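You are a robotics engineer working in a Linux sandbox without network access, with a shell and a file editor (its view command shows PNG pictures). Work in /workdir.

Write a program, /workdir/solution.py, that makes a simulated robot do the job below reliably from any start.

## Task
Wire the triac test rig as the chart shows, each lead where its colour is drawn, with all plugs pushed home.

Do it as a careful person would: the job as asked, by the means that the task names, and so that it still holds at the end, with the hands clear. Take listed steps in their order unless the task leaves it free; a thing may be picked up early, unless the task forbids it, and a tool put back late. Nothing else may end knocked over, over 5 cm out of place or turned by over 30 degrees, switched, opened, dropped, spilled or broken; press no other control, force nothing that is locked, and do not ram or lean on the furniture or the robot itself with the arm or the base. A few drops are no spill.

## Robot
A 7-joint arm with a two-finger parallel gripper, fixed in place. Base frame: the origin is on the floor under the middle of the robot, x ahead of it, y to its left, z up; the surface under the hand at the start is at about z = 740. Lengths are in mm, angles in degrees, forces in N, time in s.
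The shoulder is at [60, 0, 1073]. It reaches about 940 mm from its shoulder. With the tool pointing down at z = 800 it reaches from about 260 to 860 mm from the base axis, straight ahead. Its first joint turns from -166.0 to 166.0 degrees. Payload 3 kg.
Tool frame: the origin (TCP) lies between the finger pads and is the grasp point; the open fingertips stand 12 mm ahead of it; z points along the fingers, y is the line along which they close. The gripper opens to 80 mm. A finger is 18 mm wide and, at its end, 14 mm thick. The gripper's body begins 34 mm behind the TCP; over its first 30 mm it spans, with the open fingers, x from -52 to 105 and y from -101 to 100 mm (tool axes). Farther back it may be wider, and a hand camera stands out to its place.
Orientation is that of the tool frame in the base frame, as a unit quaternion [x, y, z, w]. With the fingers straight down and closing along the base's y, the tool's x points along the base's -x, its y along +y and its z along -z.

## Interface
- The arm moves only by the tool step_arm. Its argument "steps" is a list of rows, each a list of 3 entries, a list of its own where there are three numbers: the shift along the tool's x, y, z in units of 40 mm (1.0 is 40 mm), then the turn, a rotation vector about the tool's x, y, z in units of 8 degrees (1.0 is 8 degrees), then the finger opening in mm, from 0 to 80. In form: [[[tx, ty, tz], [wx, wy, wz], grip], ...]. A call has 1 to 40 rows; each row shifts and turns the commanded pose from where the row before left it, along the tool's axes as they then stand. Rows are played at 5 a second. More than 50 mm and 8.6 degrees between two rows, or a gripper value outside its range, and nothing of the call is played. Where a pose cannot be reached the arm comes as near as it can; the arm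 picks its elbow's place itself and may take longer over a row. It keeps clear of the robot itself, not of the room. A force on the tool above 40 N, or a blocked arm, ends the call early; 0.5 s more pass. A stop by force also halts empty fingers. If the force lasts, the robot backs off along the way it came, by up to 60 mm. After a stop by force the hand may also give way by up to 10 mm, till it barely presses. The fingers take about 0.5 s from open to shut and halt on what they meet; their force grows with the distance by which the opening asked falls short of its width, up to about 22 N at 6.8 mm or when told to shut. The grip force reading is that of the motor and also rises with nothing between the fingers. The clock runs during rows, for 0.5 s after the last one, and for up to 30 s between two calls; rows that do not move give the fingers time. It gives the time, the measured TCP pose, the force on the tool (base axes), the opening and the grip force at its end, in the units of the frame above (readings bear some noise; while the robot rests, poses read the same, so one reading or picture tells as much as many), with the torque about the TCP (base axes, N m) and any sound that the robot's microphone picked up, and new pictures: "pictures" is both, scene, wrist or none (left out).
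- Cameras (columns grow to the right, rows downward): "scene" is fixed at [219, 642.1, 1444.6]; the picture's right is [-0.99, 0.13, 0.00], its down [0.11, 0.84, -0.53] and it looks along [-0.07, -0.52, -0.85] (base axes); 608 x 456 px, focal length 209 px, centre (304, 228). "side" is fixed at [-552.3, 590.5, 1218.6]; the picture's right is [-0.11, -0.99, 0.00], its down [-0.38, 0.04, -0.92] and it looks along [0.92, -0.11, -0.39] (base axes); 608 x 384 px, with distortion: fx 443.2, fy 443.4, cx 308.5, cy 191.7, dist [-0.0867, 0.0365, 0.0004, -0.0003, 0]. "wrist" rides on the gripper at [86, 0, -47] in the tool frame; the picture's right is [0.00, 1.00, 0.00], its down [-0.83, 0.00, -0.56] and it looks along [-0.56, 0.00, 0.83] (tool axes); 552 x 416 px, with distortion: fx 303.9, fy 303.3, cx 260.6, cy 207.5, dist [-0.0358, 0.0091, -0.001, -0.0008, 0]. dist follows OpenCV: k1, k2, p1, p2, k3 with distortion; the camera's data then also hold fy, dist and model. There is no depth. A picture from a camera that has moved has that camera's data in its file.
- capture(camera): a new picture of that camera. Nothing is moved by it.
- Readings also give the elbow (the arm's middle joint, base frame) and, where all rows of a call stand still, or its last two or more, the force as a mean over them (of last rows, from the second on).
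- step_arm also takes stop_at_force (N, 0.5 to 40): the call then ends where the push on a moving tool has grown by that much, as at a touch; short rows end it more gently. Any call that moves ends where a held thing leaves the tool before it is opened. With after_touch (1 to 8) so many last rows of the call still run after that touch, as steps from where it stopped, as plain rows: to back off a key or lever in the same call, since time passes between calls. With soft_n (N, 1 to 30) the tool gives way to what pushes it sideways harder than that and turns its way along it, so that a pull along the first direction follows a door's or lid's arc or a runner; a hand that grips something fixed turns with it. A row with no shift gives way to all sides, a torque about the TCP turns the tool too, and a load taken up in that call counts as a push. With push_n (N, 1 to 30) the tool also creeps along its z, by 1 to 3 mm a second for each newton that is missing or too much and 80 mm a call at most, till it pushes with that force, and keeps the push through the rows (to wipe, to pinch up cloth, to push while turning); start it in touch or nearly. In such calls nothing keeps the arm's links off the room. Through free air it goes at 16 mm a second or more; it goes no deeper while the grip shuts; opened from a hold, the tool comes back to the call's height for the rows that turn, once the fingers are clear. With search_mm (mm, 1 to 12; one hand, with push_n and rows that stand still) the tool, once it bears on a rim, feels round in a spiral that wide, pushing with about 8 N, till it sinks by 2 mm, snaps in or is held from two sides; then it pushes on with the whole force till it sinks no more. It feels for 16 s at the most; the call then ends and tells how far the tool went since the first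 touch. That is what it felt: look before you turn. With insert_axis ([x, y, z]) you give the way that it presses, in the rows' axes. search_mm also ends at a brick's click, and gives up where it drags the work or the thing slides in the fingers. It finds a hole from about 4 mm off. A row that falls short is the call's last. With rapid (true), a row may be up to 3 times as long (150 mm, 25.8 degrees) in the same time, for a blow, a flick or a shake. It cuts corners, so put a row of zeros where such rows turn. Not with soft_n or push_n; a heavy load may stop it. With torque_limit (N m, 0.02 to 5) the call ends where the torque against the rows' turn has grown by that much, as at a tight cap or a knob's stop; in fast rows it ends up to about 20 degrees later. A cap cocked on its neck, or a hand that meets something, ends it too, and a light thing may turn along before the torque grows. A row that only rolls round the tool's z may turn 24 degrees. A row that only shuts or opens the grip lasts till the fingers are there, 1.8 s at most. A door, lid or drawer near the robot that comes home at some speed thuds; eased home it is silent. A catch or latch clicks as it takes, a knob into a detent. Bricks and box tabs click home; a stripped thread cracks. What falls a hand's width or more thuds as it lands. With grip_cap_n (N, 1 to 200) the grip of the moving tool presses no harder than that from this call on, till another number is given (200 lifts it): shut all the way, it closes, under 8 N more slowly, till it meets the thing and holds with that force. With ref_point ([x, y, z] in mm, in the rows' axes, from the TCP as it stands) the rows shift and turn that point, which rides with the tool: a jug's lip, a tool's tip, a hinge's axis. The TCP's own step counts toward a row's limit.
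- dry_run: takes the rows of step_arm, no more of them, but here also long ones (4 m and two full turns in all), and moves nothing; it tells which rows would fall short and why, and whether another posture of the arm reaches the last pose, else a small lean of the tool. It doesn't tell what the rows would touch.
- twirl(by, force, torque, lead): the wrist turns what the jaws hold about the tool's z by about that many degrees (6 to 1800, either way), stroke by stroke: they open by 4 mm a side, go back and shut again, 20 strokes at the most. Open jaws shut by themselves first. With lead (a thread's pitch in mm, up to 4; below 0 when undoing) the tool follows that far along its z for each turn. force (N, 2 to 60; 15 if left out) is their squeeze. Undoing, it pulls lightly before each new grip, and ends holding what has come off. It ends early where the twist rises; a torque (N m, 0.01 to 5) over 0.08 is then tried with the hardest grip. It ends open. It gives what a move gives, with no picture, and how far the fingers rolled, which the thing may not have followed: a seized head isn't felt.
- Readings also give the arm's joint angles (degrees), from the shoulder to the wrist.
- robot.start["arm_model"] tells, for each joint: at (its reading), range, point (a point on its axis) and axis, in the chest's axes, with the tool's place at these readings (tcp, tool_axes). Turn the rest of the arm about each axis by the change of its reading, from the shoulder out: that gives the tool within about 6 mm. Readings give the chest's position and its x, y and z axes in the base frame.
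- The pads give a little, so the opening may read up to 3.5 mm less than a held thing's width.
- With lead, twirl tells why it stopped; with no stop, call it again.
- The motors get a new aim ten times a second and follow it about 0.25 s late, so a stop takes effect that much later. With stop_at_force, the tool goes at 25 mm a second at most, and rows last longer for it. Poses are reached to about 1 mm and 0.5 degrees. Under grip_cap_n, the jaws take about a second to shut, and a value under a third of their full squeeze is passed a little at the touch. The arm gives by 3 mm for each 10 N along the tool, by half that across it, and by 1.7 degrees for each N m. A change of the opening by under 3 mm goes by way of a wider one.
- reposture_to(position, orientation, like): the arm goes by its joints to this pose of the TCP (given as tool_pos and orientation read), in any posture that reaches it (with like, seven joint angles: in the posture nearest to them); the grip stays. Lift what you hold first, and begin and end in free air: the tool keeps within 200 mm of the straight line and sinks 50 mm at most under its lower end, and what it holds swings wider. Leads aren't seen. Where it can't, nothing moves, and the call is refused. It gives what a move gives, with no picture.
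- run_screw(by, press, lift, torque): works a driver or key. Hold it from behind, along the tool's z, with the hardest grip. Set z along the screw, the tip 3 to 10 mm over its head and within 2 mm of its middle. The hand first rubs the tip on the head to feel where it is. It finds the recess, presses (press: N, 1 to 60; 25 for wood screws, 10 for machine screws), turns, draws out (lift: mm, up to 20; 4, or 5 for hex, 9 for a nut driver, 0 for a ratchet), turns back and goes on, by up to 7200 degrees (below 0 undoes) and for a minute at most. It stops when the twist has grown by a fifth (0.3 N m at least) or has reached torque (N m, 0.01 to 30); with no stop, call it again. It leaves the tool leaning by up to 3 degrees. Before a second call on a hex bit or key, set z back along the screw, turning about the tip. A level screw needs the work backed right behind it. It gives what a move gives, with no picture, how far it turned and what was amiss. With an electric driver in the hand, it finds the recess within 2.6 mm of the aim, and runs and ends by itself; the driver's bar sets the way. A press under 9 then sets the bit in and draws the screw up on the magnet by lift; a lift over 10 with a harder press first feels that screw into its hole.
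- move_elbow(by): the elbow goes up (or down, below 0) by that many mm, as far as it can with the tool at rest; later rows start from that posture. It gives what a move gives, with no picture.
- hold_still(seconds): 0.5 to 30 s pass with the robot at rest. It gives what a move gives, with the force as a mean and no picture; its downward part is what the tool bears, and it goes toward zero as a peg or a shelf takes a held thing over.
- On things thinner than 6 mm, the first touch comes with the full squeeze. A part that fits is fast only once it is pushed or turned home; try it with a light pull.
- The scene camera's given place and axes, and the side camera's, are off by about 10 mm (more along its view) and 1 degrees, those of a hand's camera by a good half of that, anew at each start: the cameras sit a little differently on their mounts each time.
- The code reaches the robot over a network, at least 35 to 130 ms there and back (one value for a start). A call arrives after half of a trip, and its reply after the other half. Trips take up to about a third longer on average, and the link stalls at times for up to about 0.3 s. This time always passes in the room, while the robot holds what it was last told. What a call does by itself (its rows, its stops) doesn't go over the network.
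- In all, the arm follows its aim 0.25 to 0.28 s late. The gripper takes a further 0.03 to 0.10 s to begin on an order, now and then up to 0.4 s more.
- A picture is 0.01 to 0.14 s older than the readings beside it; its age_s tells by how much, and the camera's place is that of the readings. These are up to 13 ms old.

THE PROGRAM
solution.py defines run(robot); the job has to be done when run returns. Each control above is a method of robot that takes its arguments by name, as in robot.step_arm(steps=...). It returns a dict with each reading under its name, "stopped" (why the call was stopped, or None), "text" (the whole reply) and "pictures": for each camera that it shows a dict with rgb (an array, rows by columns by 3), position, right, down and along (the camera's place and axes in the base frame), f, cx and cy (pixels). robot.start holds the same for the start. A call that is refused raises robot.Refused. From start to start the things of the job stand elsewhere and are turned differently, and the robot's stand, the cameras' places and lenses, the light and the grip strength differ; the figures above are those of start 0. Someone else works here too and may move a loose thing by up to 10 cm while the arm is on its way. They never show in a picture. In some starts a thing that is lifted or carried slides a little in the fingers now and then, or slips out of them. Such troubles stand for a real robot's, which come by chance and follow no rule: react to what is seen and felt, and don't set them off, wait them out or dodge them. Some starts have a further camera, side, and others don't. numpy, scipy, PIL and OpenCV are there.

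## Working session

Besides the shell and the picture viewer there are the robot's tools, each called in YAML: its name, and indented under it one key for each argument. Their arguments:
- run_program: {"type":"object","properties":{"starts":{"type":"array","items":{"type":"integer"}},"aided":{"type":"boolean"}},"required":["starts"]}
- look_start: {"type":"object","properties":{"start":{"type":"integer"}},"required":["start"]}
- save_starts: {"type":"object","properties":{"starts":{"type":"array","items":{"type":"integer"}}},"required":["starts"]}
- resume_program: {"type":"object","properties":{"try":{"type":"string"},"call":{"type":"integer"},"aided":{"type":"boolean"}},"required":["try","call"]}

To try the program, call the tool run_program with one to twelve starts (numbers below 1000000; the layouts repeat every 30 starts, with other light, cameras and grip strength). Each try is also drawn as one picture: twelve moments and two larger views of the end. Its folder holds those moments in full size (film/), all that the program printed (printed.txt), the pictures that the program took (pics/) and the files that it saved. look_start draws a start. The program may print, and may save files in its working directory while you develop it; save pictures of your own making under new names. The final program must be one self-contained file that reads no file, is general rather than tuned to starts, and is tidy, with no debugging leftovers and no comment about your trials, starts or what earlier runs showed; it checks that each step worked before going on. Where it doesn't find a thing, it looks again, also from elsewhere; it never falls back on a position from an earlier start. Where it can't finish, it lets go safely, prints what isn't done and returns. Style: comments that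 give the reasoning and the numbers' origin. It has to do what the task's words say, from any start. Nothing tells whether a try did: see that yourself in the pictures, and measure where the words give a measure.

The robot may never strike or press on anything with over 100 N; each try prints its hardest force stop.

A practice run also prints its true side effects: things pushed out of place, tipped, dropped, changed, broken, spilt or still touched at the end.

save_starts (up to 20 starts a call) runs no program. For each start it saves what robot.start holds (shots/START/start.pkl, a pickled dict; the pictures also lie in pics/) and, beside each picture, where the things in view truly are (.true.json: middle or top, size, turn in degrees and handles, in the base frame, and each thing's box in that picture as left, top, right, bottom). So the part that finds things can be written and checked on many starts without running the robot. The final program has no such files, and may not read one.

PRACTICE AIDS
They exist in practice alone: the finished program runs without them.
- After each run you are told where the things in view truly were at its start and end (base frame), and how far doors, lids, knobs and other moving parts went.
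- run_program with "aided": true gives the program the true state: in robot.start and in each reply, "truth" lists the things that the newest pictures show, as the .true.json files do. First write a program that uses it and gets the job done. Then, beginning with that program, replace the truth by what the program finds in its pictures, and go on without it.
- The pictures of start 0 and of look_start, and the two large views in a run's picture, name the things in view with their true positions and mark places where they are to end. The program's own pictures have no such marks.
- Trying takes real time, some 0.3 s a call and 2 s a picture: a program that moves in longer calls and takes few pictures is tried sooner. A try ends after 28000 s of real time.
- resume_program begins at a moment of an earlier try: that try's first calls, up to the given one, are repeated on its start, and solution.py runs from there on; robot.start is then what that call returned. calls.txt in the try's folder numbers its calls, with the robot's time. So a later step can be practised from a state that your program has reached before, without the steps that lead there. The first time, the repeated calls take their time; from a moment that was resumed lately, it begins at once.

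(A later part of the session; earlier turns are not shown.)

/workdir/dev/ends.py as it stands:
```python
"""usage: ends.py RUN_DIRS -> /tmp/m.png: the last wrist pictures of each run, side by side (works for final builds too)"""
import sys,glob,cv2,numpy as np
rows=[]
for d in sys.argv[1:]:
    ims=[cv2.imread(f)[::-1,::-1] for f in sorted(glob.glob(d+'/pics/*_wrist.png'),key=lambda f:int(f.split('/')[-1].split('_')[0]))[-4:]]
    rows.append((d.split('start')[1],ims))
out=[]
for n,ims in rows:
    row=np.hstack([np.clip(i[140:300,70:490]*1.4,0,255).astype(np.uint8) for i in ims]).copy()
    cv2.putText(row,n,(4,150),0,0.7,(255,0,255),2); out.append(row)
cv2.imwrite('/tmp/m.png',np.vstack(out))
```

View /tmp/ma.png

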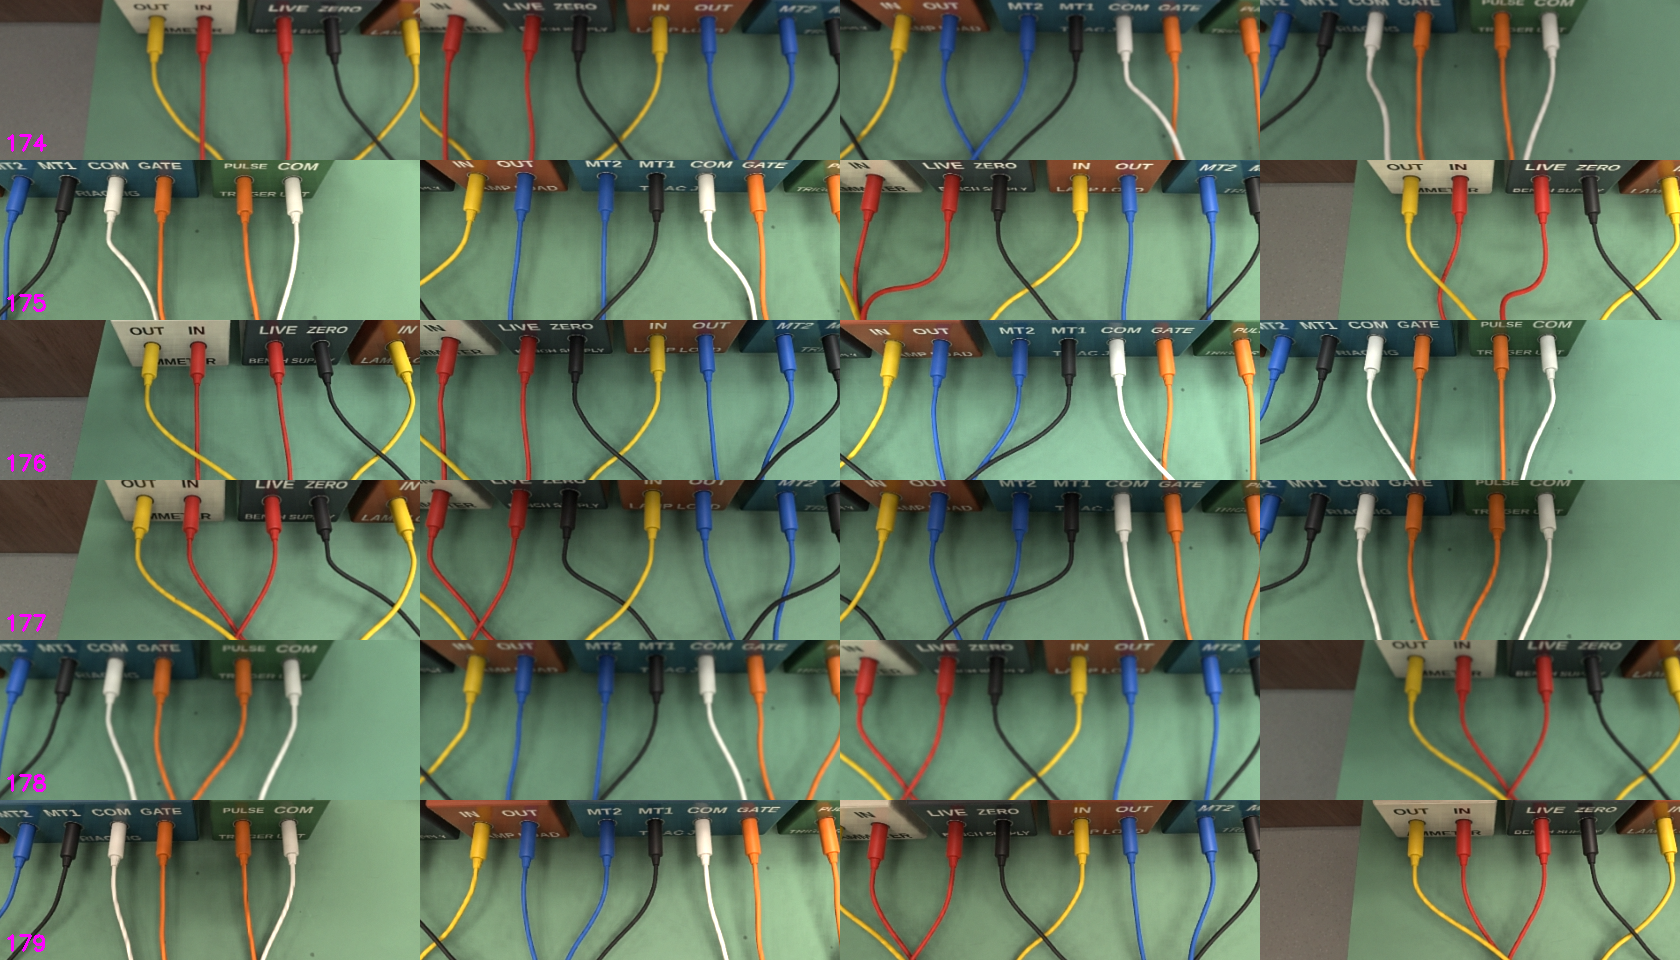

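View /tmp/mb.png

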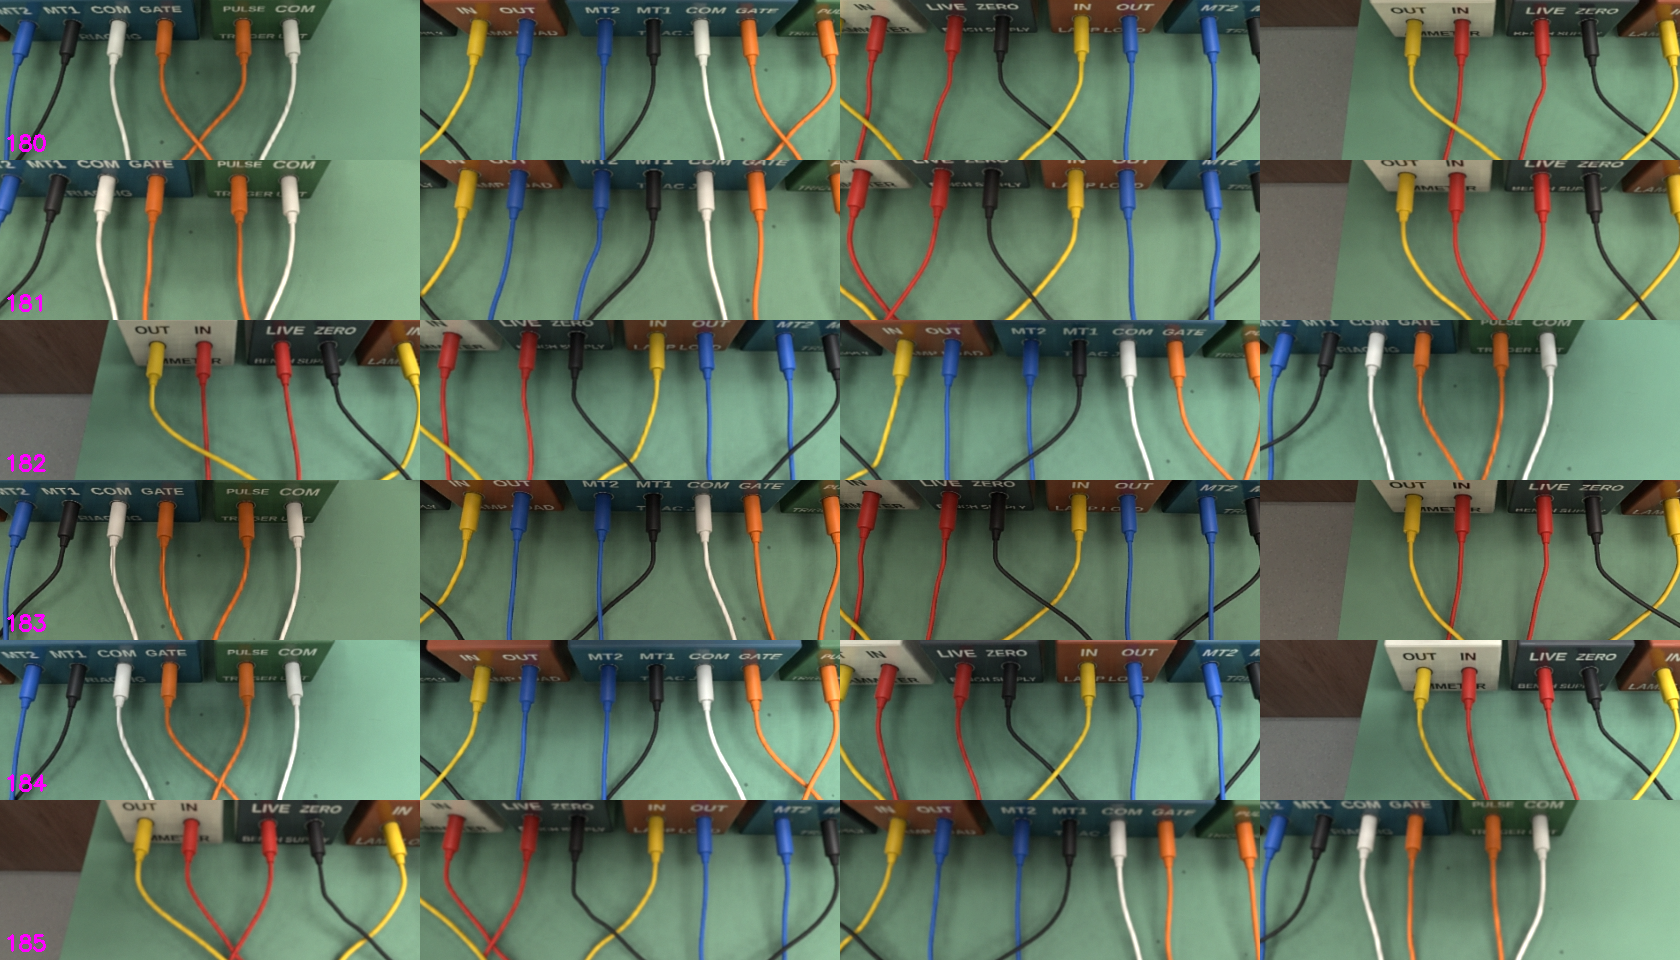

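run_program:
  starts: [186,187,188,189,190,191,192,193,194,195,196,197]

```text
start 186: the program ran to its end; ended at 690 s after 346 calls; force stops 0; side effects: none; picture: runs/043_start186/film.png
truly, at the start (base frame, mm): red lead middle [305.0, 202.0, 741.0]; red plug middle [409.0, 232.0, 746.0], turned -86.0 degrees; red plug middle [412.0, 185.0, 746.0], turned -86.0 degrees; yellow lead middle [404.0, 131.0, 743.0]; yellow plug middle [521.0, 146.0, 746.0], turned -87.0 degrees; yellow plug middle [493.0, 92.0, 746.0], turned -94.0 degrees; blue lead middle [400.0, 383.0, 743.0]; blue plug middle [487.0, 445.0, 746.0], turned -67.0 degrees; blue plug middle [506.0, 401.0, 746.0], turned -67.0 degrees; black lead middle [428.0, 51.0, 743.0]; black plug middle [534.0, 55.0, 746.0], turned -97.0 degrees; black plug middle [528.0, 8.0, 746.0], turned -103.0 degrees; white lead middle [446.0, 227.0, 743.0]; white plug middle [538.0, 273.0, 746.0], turned -68.0 degrees; white plug middle [556.0, 229.0, 746.0], turned -68.0 degrees; orange lead middle [419.0, -136.0, 743.0]
truly, at the end (base frame, mm): red lead middle [498.0, 390.0, 755.0]; red plug middle [600.0, 417.0, 774.0], turned -90.0 degrees; red plug middle [600.0, 351.0, 774.0], turned -90.0 degrees; yellow lead middle [513.0, 348.0, 765.0]; yellow plug middle [600.0, 245.0, 774.0], turned 90.0 degrees; yellow plug middle [600.0, 457.0, 774.0], turned -90.0 degrees; blue lead middle [497.0, 173.0, 757.0]; blue plug middle [600.0, 205.0, 774.0], turned -90.0 degrees; blue plug middle [600.0, 139.0, 774.0], turned -90.0 degrees; black lead middle [512.0, 206.0, 756.0]; black plug middle [600.0, 311.0, 774.0], turned -90.0 degrees; black plug middle [600.0, 99.0, 774.0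], turned -90.0 degrees; white lead middle [504.0, -23.0, 760.0]; white plug middle [600.0, -87.0, 774.0], turned 90.0 degrees; white plug middle [600.0, 59.0, 774.0], turned -90.0 degrees; orange lead middle [497.0, -11.0, 756.0]
Done: all twelve plugs were seen home in their sockets.

start 187: the program ran to its end; ended at 786 s after 390 calls; force stops 0; side effects: none; picture: runs/043_start187/film.png
truly, at the start (base frame, mm): red lead middle [274.0, 466.0, 744.0]; red plug middle [294.0, 573.0, 746.0], turned -24.0 degrees; red plug middle [338.0, 552.0, 746.0], turned -23.0 degrees; yellow lead middle [377.0, 395.0, 743.0]; yellow plug middle [443.0, 482.0, 746.0], turned -52.0 degrees; yellow plug middle [473.0, 445.0, 746.0], turned -52.0 degrees; blue lead middle [104.0, 518.0, 743.0]; blue plug middle [172.0, 602.0, 746.0], turned -52.0 degrees; blue plug middle [201.0, 565.0, 746.0], turned -52.0 degrees; black lead middle [424.0, 307.0, 743.0]; black plug middle [511.0, 372.0, 746.0], turned -66.0 degrees; black plug middle [530.0, 328.0, 746.0], turned -66.0 degrees; white lead middle [257.0, 410.0, 743.0]; white plug middle [342.0, 475.0, 746.0], turned -64.0 degrees; white plug middle [363.0, 431.0, 746.0], turned -64.0 degrees; orange lead middle [480.0, 174.0, 743.0]
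truly, at the end (base frame, mm): red lead middle [257.0, 592.0, 769.0]; red plug middle [353.0, 637.0, 774.0], turned -45.0 degrees; red plug middle [306.0, 684.0, 774.0], turned 135.0 degrees; yellow lead middle [290.0, 577.0, 756.0]; yellow plug middle [278.0, 712.0, 774.0], turned -45.0 degrees; yellow plug middle [428.0, 562.0, 774.0], turned -45.0 degrees; blue lead middle [400.0, 446.0, 757.0]; blue plug middle [456.0, 534.0, 774.0], turned -45.0 degrees; blue plug middle [503.0, 487.0, 774.0], turned -45.0 degrees; black lead middle [395.0, 477.0, 761.0]; black plug middle [531.0, 459.0, 774.0], turned -45.0 degrees; black plug middle [381.0, 609.0, 774.0], turned 135.0 degrees; white lead middle [551.0, 320.0, 761.0]; white plug middle [663.0, 327.0, 774.0], turned -45.0 degrees; white plug middle [559.0, 430.0, 774.0], turned -45.0 degrees; orange lead middle [551.0, 307.0, 755.0]
Done: all twelve plugs were seen home in their sockets.

start 188: the program ran to its end; ended at 724 s after 375 calls; force stops 0; side effects: none; picture: runs/043_start188/film.png
truly, at the start (base frame, mm): red lead middle [39.0, 551.0, 743.0]; red plug middle [89.0, 646.0, 746.0], turned -41.0 degrees; red plug middle [126.0, 615.0, 746.0], turned -41.0 degrees; yellow lead middle [183.0, 451.0, 743.0]; yellow plug middle [228.0, 549.0, 746.0], turned -37.0 degrees; yellow plug middle [266.0, 520.0, 746.0], turned -37.0 degrees; blue lead middle [-75.0, 629.0, 743.0]; blue plug middle [3.0, 704.0, 746.0], turned -59.0 degrees; blue plug middle [28.0, 663.0, 746.0], turned -59.0 degrees; black lead middle [250.0, 396.0, 743.0]; black plug middle [318.0, 480.0, 746.0], turned -52.0 degrees; black plug middle [347.0, 442.0, 746.0], turned -52.0 degrees; white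 lead middle [98.0, 485.0, 743.0]; white plug middle [144.0, 582.0, 746.0], turned -38.0 degrees; white plug middle [182.0, 553.0, 746.0], turned -38.0 degrees; orange lead middle [323.0, 293.0, 743.0]
truly, at the end (base frame, mm): red lead middle [47.0, 657.0, 756.0]; red plug middle [94.0, 754.0, 774.0], turned -45.0 degrees; red plug middle [141.0, 708.0, 774.0], turned -45.0 degrees; yellow lead middle [83.0, 646.0, 761.0]; yellow plug middle [216.0, 633.0, 774.0], turned 135.0 degrees; yellow plug middle [66.0, 783.0, 774.0], turned -45.0 degrees; blue lead middle [186.0, 520.0, 756.0]; blue plug middle [244.0, 605.0, 774.0], turned -45.0 degrees; blue plug middle [291.0, 558.0, 774.0], turned -45.0 degrees; black lead middle [181.0, 543.0, 757.0]; black plug middle [169.0, 680.0, 774.0], turned -45.0 degrees; black plug middle [319.0, 530.0, 774.0], turned -45.0 degrees; white lead middle [332.0, 378.0, 756.0]; white plug middle [347.0, 501.0, 774.0], turned -45.0 degrees; white plug middle [450.0, 398.0, 774.0], turned -45.0 degrees; orange lead middle [339.0, 380.0, 755.0]
Done: all twelve plugs were seen home in their sockets.

start 189: the program ran to its end; ended at 876 s after 430 calls; force stops 0; side effects: none; picture: runs/043_start189/film.png
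truly, at the start (base frame, mm): red lead middle [160.0, 594.0, 743.0]; red plug middle [220.0, 683.0, 746.0], turned -47.0 degrees; red plug middle [253.0, 648.0, 746.0], turned -47.0 degrees; yellow lead middle [293.0, 406.0, 743.0]; yellow plug middle [340.0, 504.0, 746.0], turned -38.0 degrees; yellow plug middle [377.0, 474.0, 746.0], turned -38.0 degrees; blue lead middle [112.0, 668.0, 743.0]; blue plug middle [172.0, 758.0, 746.0], turned -47.0 degrees; blue plug middle [204.0, 723.0, 746.0], turned -47.0 degrees; black lead middle [406.0, 337.0, 743.0]; black plug middle [428.0, 442.0, 746.0], turned -25.0 degrees; black plug middle [472.0, 422.0, 746.0], turned -25.0 degrees; white lead middle [231.0, 533.0, 743.0]; white plug middle [294.0, 621.0, 746.0], turned -49.0 degrees; white plug middle [326.0, 585.0, 746.0], turned -49.0 degrees; orange lead middle [545.0, 293.0, 743.0]
truly, at the end (base frame, mm): red lead middle [198.0, 659.0, 756.0]; red plug middle [282.0, 708.0, 774.0], turned -45.0 degrees; red plug middle [235.0, 754.0, 774.0], turned -45.0 degrees; yellow lead middle [237.0, 667.0, 766.0]; yellow plug middle [357.0, 633.0, 774.0], turned -46.0 degrees; yellow plug middle [207.0, 783.0, 774.0], turned -45.0 degrees; blue lead middle [331.0, 516.0, 755.0]; blue plug middle [385.0, 605.0, 774.0], turned -45.0 degrees; blue plug middle [432.0, 558.0, 774.0], turned -45.0 degrees; black lead middle [323.0, 541.0, 759.0]; black plug middle [310.0, 680.0, 774.0], turned -45.0 degrees; black plug middle [460.0, 530.0, 774.0], turned -45.0 degrees; white lead middle [470.0, 381.0, 756.0]; white plug middle [489.0, 501.0, 774.0], turned -45.0 degrees; white plug middle [592.0, 398.0, 774.0], turned -45.0 degrees; orange lead middle [477.0, 370.0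, 759.0]
Done: all twelve plugs were seen home in their sockets.

start 190: the program ran to its end; ended at 696 s after 342 calls; force stops 0; side effects: none; picture: runs/043_start190/film.png
truly, at the start (base frame, mm): red lead middle [111.0, 615.0, 743.0]; red plug middle [187.0, 694.0, 746.0], turned -60.0 degrees; red plug middle [211.0, 652.0, 746.0], turned -60.0 degrees; yellow lead middle [224.0, 444.0, 744.0]; yellow plug middle [305.0, 515.0, 746.0], turned -62.0 degrees; yellow plug middle [328.0, 473.0, 746.0], turned -62.0 degrees; blue lead middle [5.0, 608.0, 743.0]; blue plug middle [75.0, 690.0, 746.0], turned -53.0 degrees; blue plug middle [103.0, 652.0, 746.0], turned -53.0 degrees; black lead middle [307.0, 468.0, 743.0]; black plug middle [375.0, 552.0, 746.0], turned -52.0 degrees; black plug middle [405.0, 514.0, 746.0], turned -52.0 degrees; white lead middle [170.0, 523.0, 743.0]; white plug middle [250.0, 596.0, 746.0], turned -60.0 degrees; white plug middle [273.0, 554.0, 746.0], turned -60.0 degrees; orange lead middle [364.0, 345.0, 743.0]
truly, at the end (base frame, mm): red lead middle [163.0, 685.0, 756.0]; red plug middle [200.0, 790.0, 774.0], turned -45.0 degrees; red plug middle [247.0, 743.0, 774.0], turned -45.0 degrees; yellow lead middle [183.0, 681.0, 760.0]; yellow plug middle [172.0, 818.0, 774.0], turned -45.0 degrees; yellow plug middle [322.0, 668.0, 774.0], turned -45.0 degrees; blue lead middle [298.0, 547.0, 757.0]; blue plug middle [350.0, 640.0, 774.0], turned -45.0 degrees; blue plug middle [397.0, 593.0, 774.0], turned -45.0 degrees; black lead middle [303.0, 593.0, 760.0]; black plug middle [425.0, 565.0, 774.0], turned -45.0 degrees; black plug middle [275.0, 715.0, 774.0], turned -45.0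 degrees; white lead middle [434.0, 416.0, 759.0]; white plug middle [453.0, 537.0, 774.0], turned -45.0 degrees; white plug middle [556.0, 433.0, 774.0], turned -45.0 degrees; orange lead middle [432.0, 413.0, 756.0]
Done: all twelve plugs were seen home in their sockets.

start 191: the program ran to its end; ended at 726 s after 371 calls; force stops 0; side effects: none; picture: runs/043_start191/film.png
truly, at the start (base frame, mm): red lead middle [13.0, 494.0, 743.0]; red plug middle [109.0, 543.0, 746.0], turned -76.0 degrees; red plug middle [121.0, 497.0, 746.0], turned -75.0 degrees; yellow lead middle [242.0, 373.0, 743.0]; yellow plug middle [311.0, 456.0, 746.0], turned -53.0 degrees; yellow plug middle [341.0, 418.0, 746.0], turned -53.0 degrees; blue lead middle [-15.0, 499.0, 745.0]; blue plug middle [22.0, 604.0, 746.0], turned -28.0 degrees; blue plug middle [59.0, 572.0, 746.0], turned -27.0 degrees; black lead middle [282.0, 284.0, 743.0]; black plug middle [346.0, 372.0, 746.0], turned -49.0 degrees; black plug middle [377.0, 335.0, 746.0], turned -49.0 degrees; white lead middle [139.0, 392.0, 743.0]; white plug middle [183.0, 490.0, 746.0], turned -37.0 degrees; white plug middle [222.0, 461.0, 746.0], turned -37.0 degrees; orange lead middle [346.0, 206.0, 743.0]
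truly, at the end (base frame, mm): red lead middle [118.0, 586.0, 755.0]; red plug middle [165.0, 684.0, 774.0], turned -45.0 degrees; red plug middle [211.0, 637.0, 774.0], turned -45.0 degrees; yellow lead middle [147.0, 577.0, 759.0]; yellow plug middle [136.0, 712.0, 774.0], turned -45.0 degrees; yellow plug middle [286.0, 562.0, 774.0], turned -45.0 degrees; blue lead middle [261.0, 442.0, 757.0]; blue plug middle [315.0, 534.0, 774.0], turned -45.0 degrees; blue plug middle [361.0, 487.0, 774.0], turned -45.0 degrees; black lead middle [250.0, 475.0, 757.0]; black plug middle [240.0, 609.0, 774.0], turned -45.0 degrees; black plug middle [390.0, 459.0, 774.0], turned -45.0 degrees; white lead middle [400.0, 309.0, 757.0]; white plug middle [418.0, 431.0, 774.0], turned -45.0 degrees; white plug middle [521.0, 327.0, 774.0], turned -45.0 degrees; orange lead middle [404.0, 304.0, 767.0]
Done: all twelve plugs were seen home in their sockets.

start 192: the program ran to its end; ended at 730 s after 384 calls; force stops 0; side effects: none; picture: runs/043_start192/film.png
truly, at the start (base frame, mm): red lead middle [182.0, 397.0, 743.0]; red plug middle [207.0, 502.0, 746.0], turned -27.0 degrees; red plug middle [250.0, 480.0, 746.0], turned -27.0 degrees; yellow lead middle [336.0, 278.0, 743.0]; yellow plug middle [386.0, 374.0, 746.0], turned -40.0 degrees; yellow plug middle [423.0, 343.0, 746.0], turned -40.0 degrees; blue lead middle [68.0, 539.0, 743.0]; blue plug middle [159.0, 598.0, 746.0], turned -70.0 degrees; blue plug middle [175.0, 553.0, 746.0], turned -70.0 degrees; black lead middle [417.0, 215.0, 743.0]; black plug middle [464.0, 313.0, 746.0], turned -39.0 degrees; black plug middle [502.0, 283.0, 746.0], turned -39.0 degrees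; white lead middle [298.0, 409.0, 743.0]; white plug middle [317.0, 516.0, 746.0], turned -23.0 degrees; white plug middle [361.0, 497.0, 746.0], turned -23.0 degrees; orange lead middle [513.0, 189.0, 743.0]
truly, at the end (base frame, mm): red lead middle [223.0, 551.0, 756.0]; red plug middle [271.0, 648.0, 774.0], turned -45.0 degrees; red plug middle [317.0, 602.0, 774.0], turned -45.0 degrees; yellow lead middle [258.0, 540.0, 766.0]; yellow plug middle [392.0, 527.0, 774.0], turned 136.0 degrees; yellow plug middle [243.0, 677.0, 774.0], turned -45.0 degrees; blue lead middle [377.0, 408.0, 757.0]; blue plug middle [467.0, 452.0, 774.0], turned -45.0 degrees; blue plug middle [421.0, 499.0, 774.0], turned -45.0 degrees; black lead middle [363.0, 438.0, 761.0]; black plug middle [496.0, 424.0, 774.0], turned 135.0 degrees; black plug middle [346.0, 573.0, 774.0], turned -45.0 degrees; white lead middle [516.0, 286.0, 761.0]; white plug middle [627.0, 292.0, 774.0], turned -45.0 degrees; white plug middle [524.0, 395.0, 774.0], turned -45.0 degrees; orange lead middle [503.0, 284.0, 755.0]
Done: all twelve plugs were seen home in their sockets.

start 193: the program ran to its end; ended at 745 s after 385 calls; force stops 0; side effects: none; picture: runs/043_start193/film.png
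truly, at the start (base frame, mm): red lead middle [53.0, 610.0, 743.0]; red plug middle [121.0, 694.0, 746.0], turned -52.0 degrees; red plug middle [151.0, 656.0, 746.0], turned -52.0 degrees; yellow lead middle [179.0, 451.0, 743.0]; yellow plug middle [249.0, 533.0, 746.0], turned -53.0 degrees; yellow plug middle [278.0, 495.0, 746.0], turned -53.0 degrees; blue lead middle [-82.0, 679.0, 743.0]; blue plug middle [10.0, 735.0, 746.0], turned -72.0 degrees; blue plug middle [25.0, 690.0, 746.0], turned -72.0 degrees; black lead middle [310.0, 409.0, 743.0]; black plug middle [370.0, 499.0, 746.0], turned -46.0 degrees; black plug middle [403.0, 465.0, 746.0], turned -46.0 degrees; white lead middle [168.0, 551.0, 743.0]; white plug middle [219.0, 646.0, 746.0], turned -41.0 degrees; white plug middle [255.0, 615.0, 746.0], turned -41.0 degrees; orange lead middle [347.0, 294.0, 743.0]
truly, at the end (base frame, mm): red lead middle [82.0, 692.0, 756.0]; red plug middle [129.0, 790.0, 774.0], turned -45.0 degrees; red plug middle [176.0, 743.0, 774.0], turned -45.0 degrees; yellow lead middle [116.0, 680.0, 767.0]; yellow plug middle [251.0, 668.0, 774.0], turned 134.0 degrees; yellow plug middle [101.0, 818.0, 774.0], turned -45.0 degrees; blue lead middle [224.0, 551.0, 760.0]; blue plug middle [279.0, 640.0, 774.0], turned -45.0 degrees; blue plug middle [326.0, 593.0, 774.0], turned -45.0 degrees; black lead middle [217.0, 582.0, 760.0]; black plug middle [354.0, 565.0, 774.0], turned -45.0 degrees; black plug middle [204.0, 715.0, 774.0], turned 135.0 degrees; white lead middle [362.0, 418.0, 758.0]; white plug middle [382.0, 537.0, 774.0], turned -45.0 degrees; white plug middle [486.0, 433.0, 774.0], turned -45.0 degrees; orange lead middle [364.0, 410.0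, 756.0]
Done: all twelve plugs were seen home in their sockets.

start 194: the program ran to its end; ended at 684 s after 345 calls; force stops 0; side effects: none; picture: runs/043_start194/film.png
truly, at the start (base frame, mm): red lead middle [89.0, 550.0, 743.0]; red plug middle [131.0, 647.0, 746.0], turned -33.0 degrees; red plug middle [169.0, 625.0, 746.0], turned -36.0 degrees; yellow lead middle [269.0, 440.0, 743.0]; yellow plug middle [319.0, 537.0, 746.0], turned -39.0 degrees; yellow plug middle [355.0, 505.0, 746.0], turned -44.0 degrees; blue lead middle [55.0, 569.0, 745.0]; blue plug middle [32.0, 678.0, 746.0], turned -3.0 degrees; blue plug middle [81.0, 671.0, 746.0], turned 2.0 degrees; black lead middle [292.0, 364.0, 743.0]; black plug middle [356.0, 444.0, 746.0], turned -50.0 degrees; black plug middle [392.0, 414.0, 746.0], turned -57.0 degrees; white lead middle [138.0, 432.0, 743.0]; white plug middle [179.0, 532.0, 746.0], turned -36.0 degrees; white plug middle [218.0, 504.0, 746.0], turned -36.0 degrees; orange lead middle [354.0, 277.0, 743.0]
truly, at the end (base frame, mm): red lead middle [126.0, 659.0, 756.0]; red plug middle [211.0, 708.0, 774.0], turned -45.0 degrees; red plug middle [165.0, 754.0, 774.0], turned -45.0 degrees; yellow lead middle [153.0, 645.0, 761.0]; yellow plug middle [286.0, 633.0, 774.0], turned 135.0 degrees; yellow plug middle [136.0, 783.0, 774.0], turned -45.0 degrees; blue lead middle [262.0, 517.0, 766.0]; blue plug middle [361.0, 558.0, 774.0], turned -45.0 degrees; blue plug middle [315.0, 605.0, 774.0], turned 132.0 degrees; black lead middle [250.0, 542.0, 774.0]; black plug middle [240.0, 680.0, 774.0], turned -45.0 degrees; black plug middle [390.0, 530.0, 774.0], turned -45.0 degrees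; white lead middle [397.0, 384.0, 770.0]; white plug middle [521.0, 398.0, 774.0], turned -45.0 degrees; white plug middle [418.0, 501.0, 774.0], turned 135.0 degrees; orange lead middle [394.0, 391.0, 767.0]
Done: all twelve plugs were seen home in their sockets.

start 195: the program ran to its end; ended at 836 s after 426 calls; force stops 0; side effects: none; picture: runs/043_start195/film.png
truly, at the start (base frame, mm): red lead middle [447.0, 439.0, 744.0]; red plug middle [549.0, 409.0, 746.0], turned -116.0 degrees; red plug middle [530.0, 367.0, 746.0], turned -121.0 degrees; yellow lead middle [461.0, 203.0, 743.0]; yellow plug middle [589.0, 194.0, 746.0], turned -101.0 degrees; yellow plug middle [527.0, 149.0, 746.0], turned -95.0 degrees; blue lead middle [487.0, 496.0, 744.0]; blue plug middle [595.0, 515.0, 746.0], turned -93.0 degrees; blue plug middle [590.0, 468.0, 746.0], turned -95.0 degrees; black lead middle [500.0, 52.0, 743.0]; black plug middle [591.0, 109.0, 746.0], turned -71.0 degrees; black plug middle [607.0, 64.0, 746.0], turned -71.0 degrees; white lead middle [461.0, 241.0, 745.0]; white plug middle [546.0, 302.0, 746.0], turned -64.0 degrees; white plug middle [568.0, 265.0, 746.0], turned -71.0 degrees; orange lead middle [499.0, -120.0, 743.0]
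truly, at the end (base frame, mm): red lead middle [548.0, 442.0, 756.0]; red plug middle [650.0, 467.0, 774.0], turned -90.0 degrees; red plug middle [650.0, 401.0, 774.0], turned -90.0 degrees; yellow lead middle [563.0, 397.0, 770.0]; yellow plug middle [650.0, 295.0, 774.0], turned 90.0 degrees; yellow plug middle [650.0, 507.0, 774.0], turned -90.0 degrees; blue lead middle [548.0, 220.0, 759.0]; blue plug middle [650.0, 189.0, 774.0], turned 90.0 degrees; blue plug middle [650.0, 255.0, 774.0], turned 90.0 degrees; black lead middle [562.0, 255.0, 756.0]; black plug middle [650.0, 361.0, 774.0], turned -90.0 degrees; black plug middle [650.0, 149.0, 774.0], turned -90.0 degrees; white lead middle [552.0, 34.0, 756.0]; white plug middle [650.0, 109.0, 774.0], turned -90.0 degrees; white plug middle [650.0, -37.0, 774.0], turned -90.0 degrees; orange lead middle [550.0, 28.0, 768.0]
Done: all twelve plugs were seen home in their sockets.

start 196: the program ran to its end; ended at 765 s after 403 calls; force stops 0; side effects: none; picture: runs/043_start196/film.png
truly, at the start (base frame, mm): red lead middle [153.0, 592.0, 744.0]; red plug middle [227.0, 676.0, 746.0], turned -52.0 degrees; red plug middle [254.0, 627.0, 749.0], turned -56.0 degrees; yellow lead middle [349.0, 462.0, 743.0]; yellow plug middle [415.0, 547.0, 746.0], turned -51.0 degrees; yellow plug middle [445.0, 510.0, 746.0], turned -51.0 degrees; blue lead middle [82.0, 621.0, 743.0]; blue plug middle [132.0, 721.0, 746.0], turned -34.0 degrees; blue plug middle [158.0, 687.0, 746.0], turned -39.0 degrees; black lead middle [449.0, 377.0, 743.0]; black plug middle [483.0, 480.0, 746.0], turned -31.0 degrees; black plug middle [524.0, 455.0, 746.0], turned -31.0 degrees; white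 lead middle [230.0, 583.0, 743.0]; white plug middle [313.0, 637.0, 746.0], turned -75.0 degrees; white plug middle [346.0, 596.0, 746.0], turned -73.0 degrees; orange lead middle [493.0, 277.0, 743.0]
truly, at the end (base frame, mm): red lead middle [221.0, 695.0, 754.0]; red plug middle [271.0, 790.0, 774.0], turned -45.0 degrees; red plug middle [317.0, 743.0, 774.0], turned -45.0 degrees; yellow lead middle [255.0, 681.0, 758.0]; yellow plug middle [243.0, 818.0, 774.0], turned -45.0 degrees; yellow plug middle [392.0, 668.0, 774.0], turned -45.0 degrees; blue lead middle [368.0, 546.0, 760.0]; blue plug middle [421.0, 640.0, 774.0], turned -45.0 degrees; blue plug middle [467.0, 593.0, 774.0], turned -45.0 degrees; black lead middle [362.0, 577.0, 760.0]; black plug middle [496.0, 565.0, 774.0], turned 135.0 degrees; black plug middle [346.0, 715.0, 774.0], turned -45.0 degrees; white lead middle [509.0, 414.0, 756.0]; white plug middle [524.0, 537.0, 774.0], turned -45.0 degrees; white plug middle [627.0, 433.0, 774.0], turned -45.0 degrees; orange lead middle [507.0, 408.0, 757.0]
Done: all twelve plugs were seen home in their sockets.

start 197: the program ran to its end; ended at 659 s after 340 calls; force stops 0; side effects: none; picture: runs/043_start197/film.png
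truly, at the start (base frame, mm): red lead middle [192.0, 626.0, 743.0]; red plug middle [273.0, 699.0, 746.0], turned -59.0 degrees; red plug middle [294.0, 656.0, 746.0], turned -61.0 degrees; yellow lead middle [366.0, 467.0, 743.0]; yellow plug middle [427.0, 555.0, 746.0], turned -41.0 degrees; yellow plug middle [461.0, 521.0, 746.0], turned -50.0 degrees; blue lead middle [155.0, 649.0, 744.0]; blue plug middle [180.0, 752.0, 746.0], turned -24.0 degrees; blue plug middle [223.0, 735.0, 746.0], turned -31.0 degrees; black lead middle [452.0, 387.0, 743.0]; black plug middle [488.0, 489.0, 746.0], turned -33.0 degrees; black plug middle [528.0, 463.0, 746.0], turned -33.0 degrees; white lead middle [305.0, 501.0, 744.0]; white plug middle [350.0, 604.0, 746.0], turned -36.0 degrees; white plug middle [384.0, 566.0, 746.0], turned -34.0 degrees; orange lead middle [540.0, 260.0, 743.0]
truly, at the end (base frame, mm): red lead middle [232.0, 695.0, 757.0]; red plug middle [317.0, 743.0, 774.0], turned -45.0 degrees; red plug middle [271.0, 790.0, 774.0], turned -45.0 degrees; yellow lead middle [259.0, 681.0, 759.0]; yellow plug middle [392.0, 668.0, 774.0], turned 135.0 degrees; yellow plug middle [242.0, 818.0, 774.0], turned -45.0 degrees; blue lead middle [367.0, 550.0, 755.0]; blue plug middle [421.0, 640.0, 774.0], turned -45.0 degrees; blue plug middle [467.0, 593.0, 774.0], turned -45.0 degrees; black lead middle [359.0, 576.0, 760.0]; black plug middle [346.0, 715.0, 774.0], turned -45.0 degrees; black plug middle [496.0, 565.0, 774.0], turned -45.0 degrees; white lead middle [505.0, 416.0, 756.0]; white plug middle [524.0, 537.0, 774.0], turned -45.0 degrees; white plug middle [627.0, 433.0, 774.0], turned -45.0 degrees; orange lead middle [505.0, 410.0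, 757.0]
Done: all twelve plugs were seen home in their sockets.
```

```bash
cd /workdir && md5sum solution.py runs/042_start174/solution.py runs/043_start197/solution.py && python dev/ends.py runs/043_start18[6-9] runs/043_start19[01] && cp /tmp/m.png /tmp/ma.png && python dev/ends.py runs/043_start19[2-7] && cp /tmp/m.png /tmp/mb.png; ls -la /tmp/ma.png /tmp/mb.png; grep -n -i "trial\|earlier run\|debug\|DEV\|open(" solution.py
```

```text
4c2e3a2727b2cca696d04823196dbf7f  solution.py
4c2e3a2727b2cca696d04823196dbf7f  runs/042_start174/solution.py
4c2e3a2727b2cca696d04823196dbf7f  runs/043_start197/solution.py
-rw-r--r-- 1 agent agent 2508790 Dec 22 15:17 /tmp/ma.png
-rw-r--r-- 1 agent agent 2513316 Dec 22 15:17 /tmp/mb.png
```

View /tmp/ma.png

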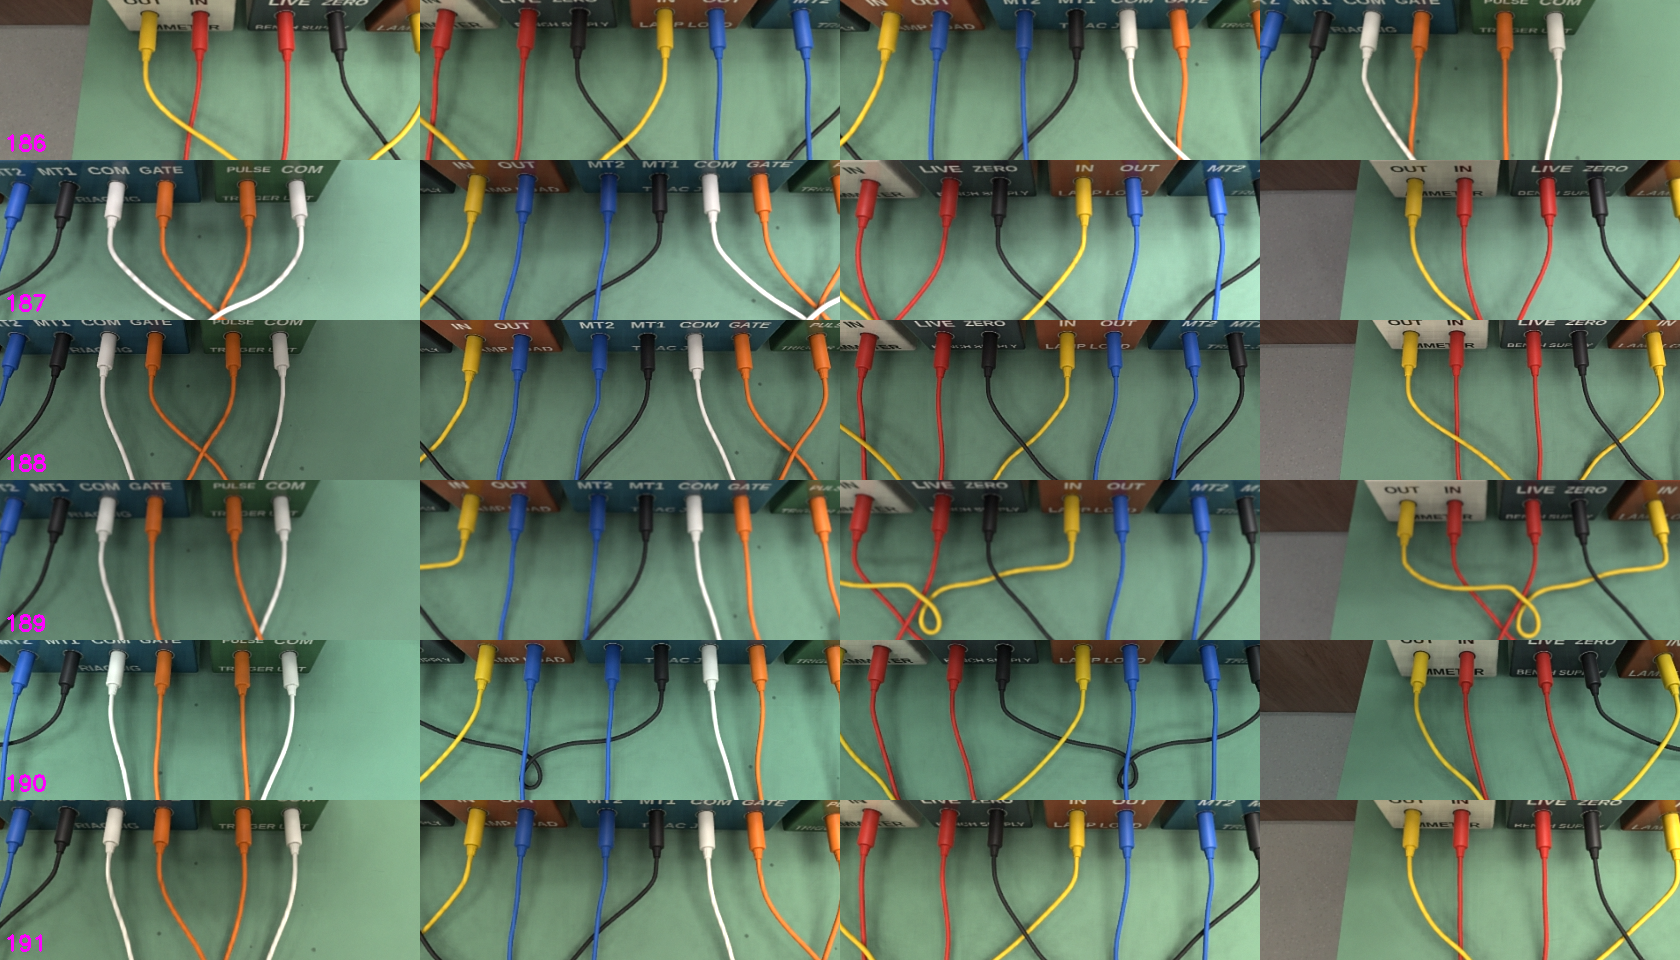

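View /tmp/mb.png

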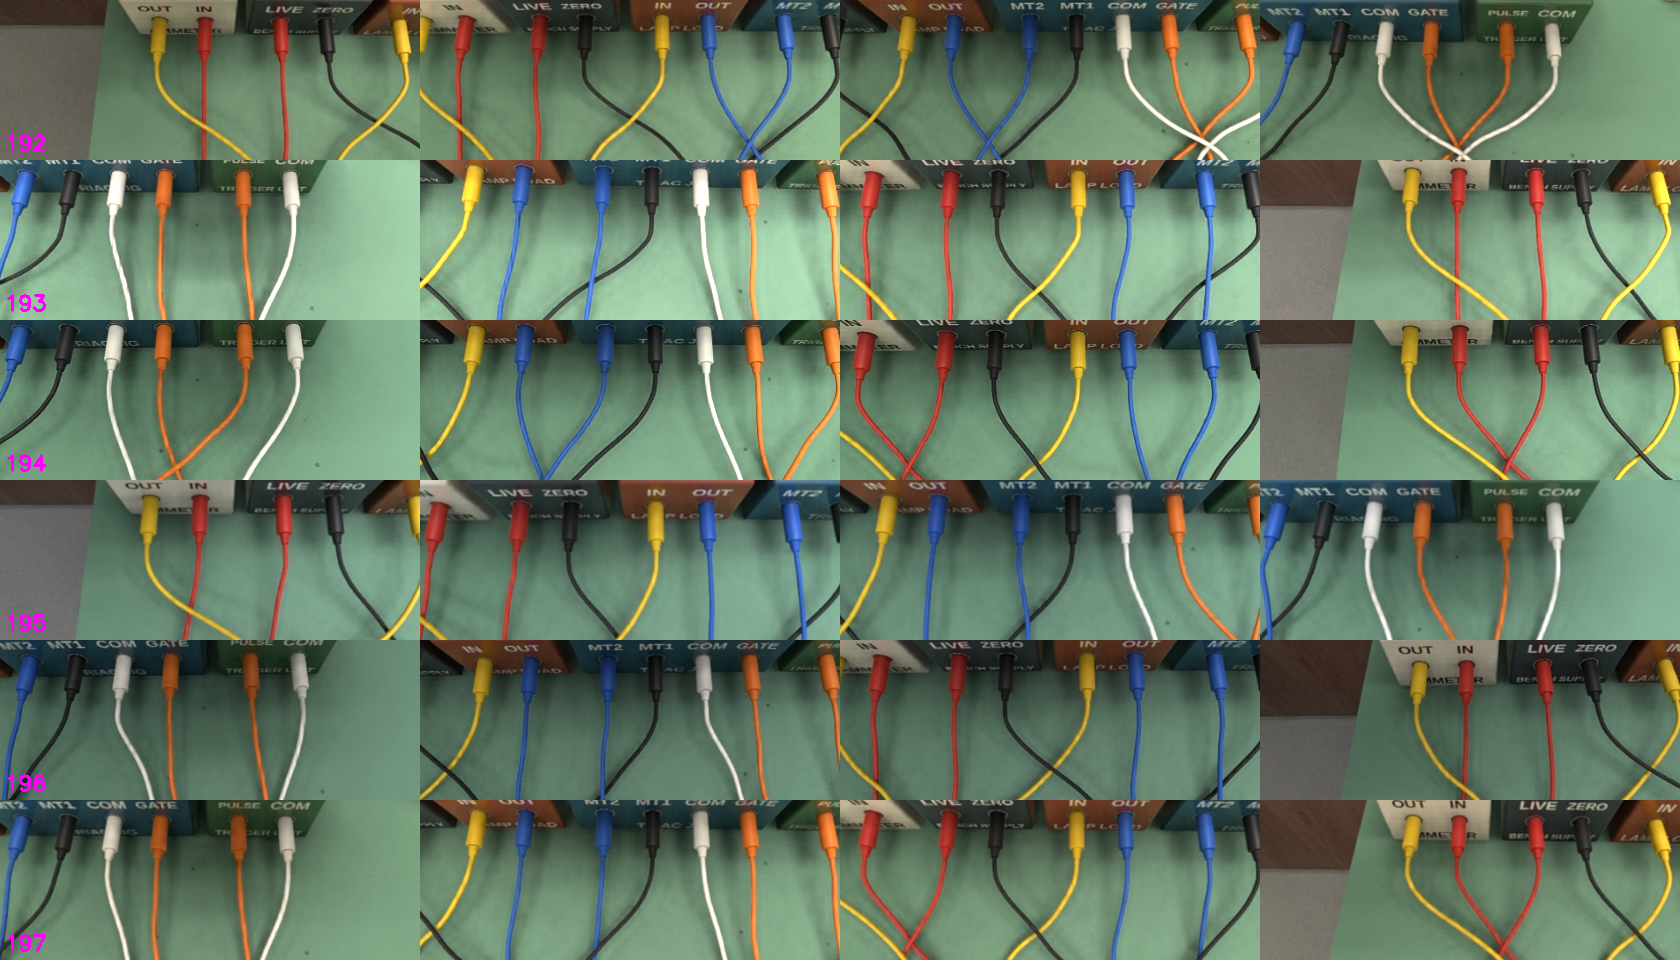

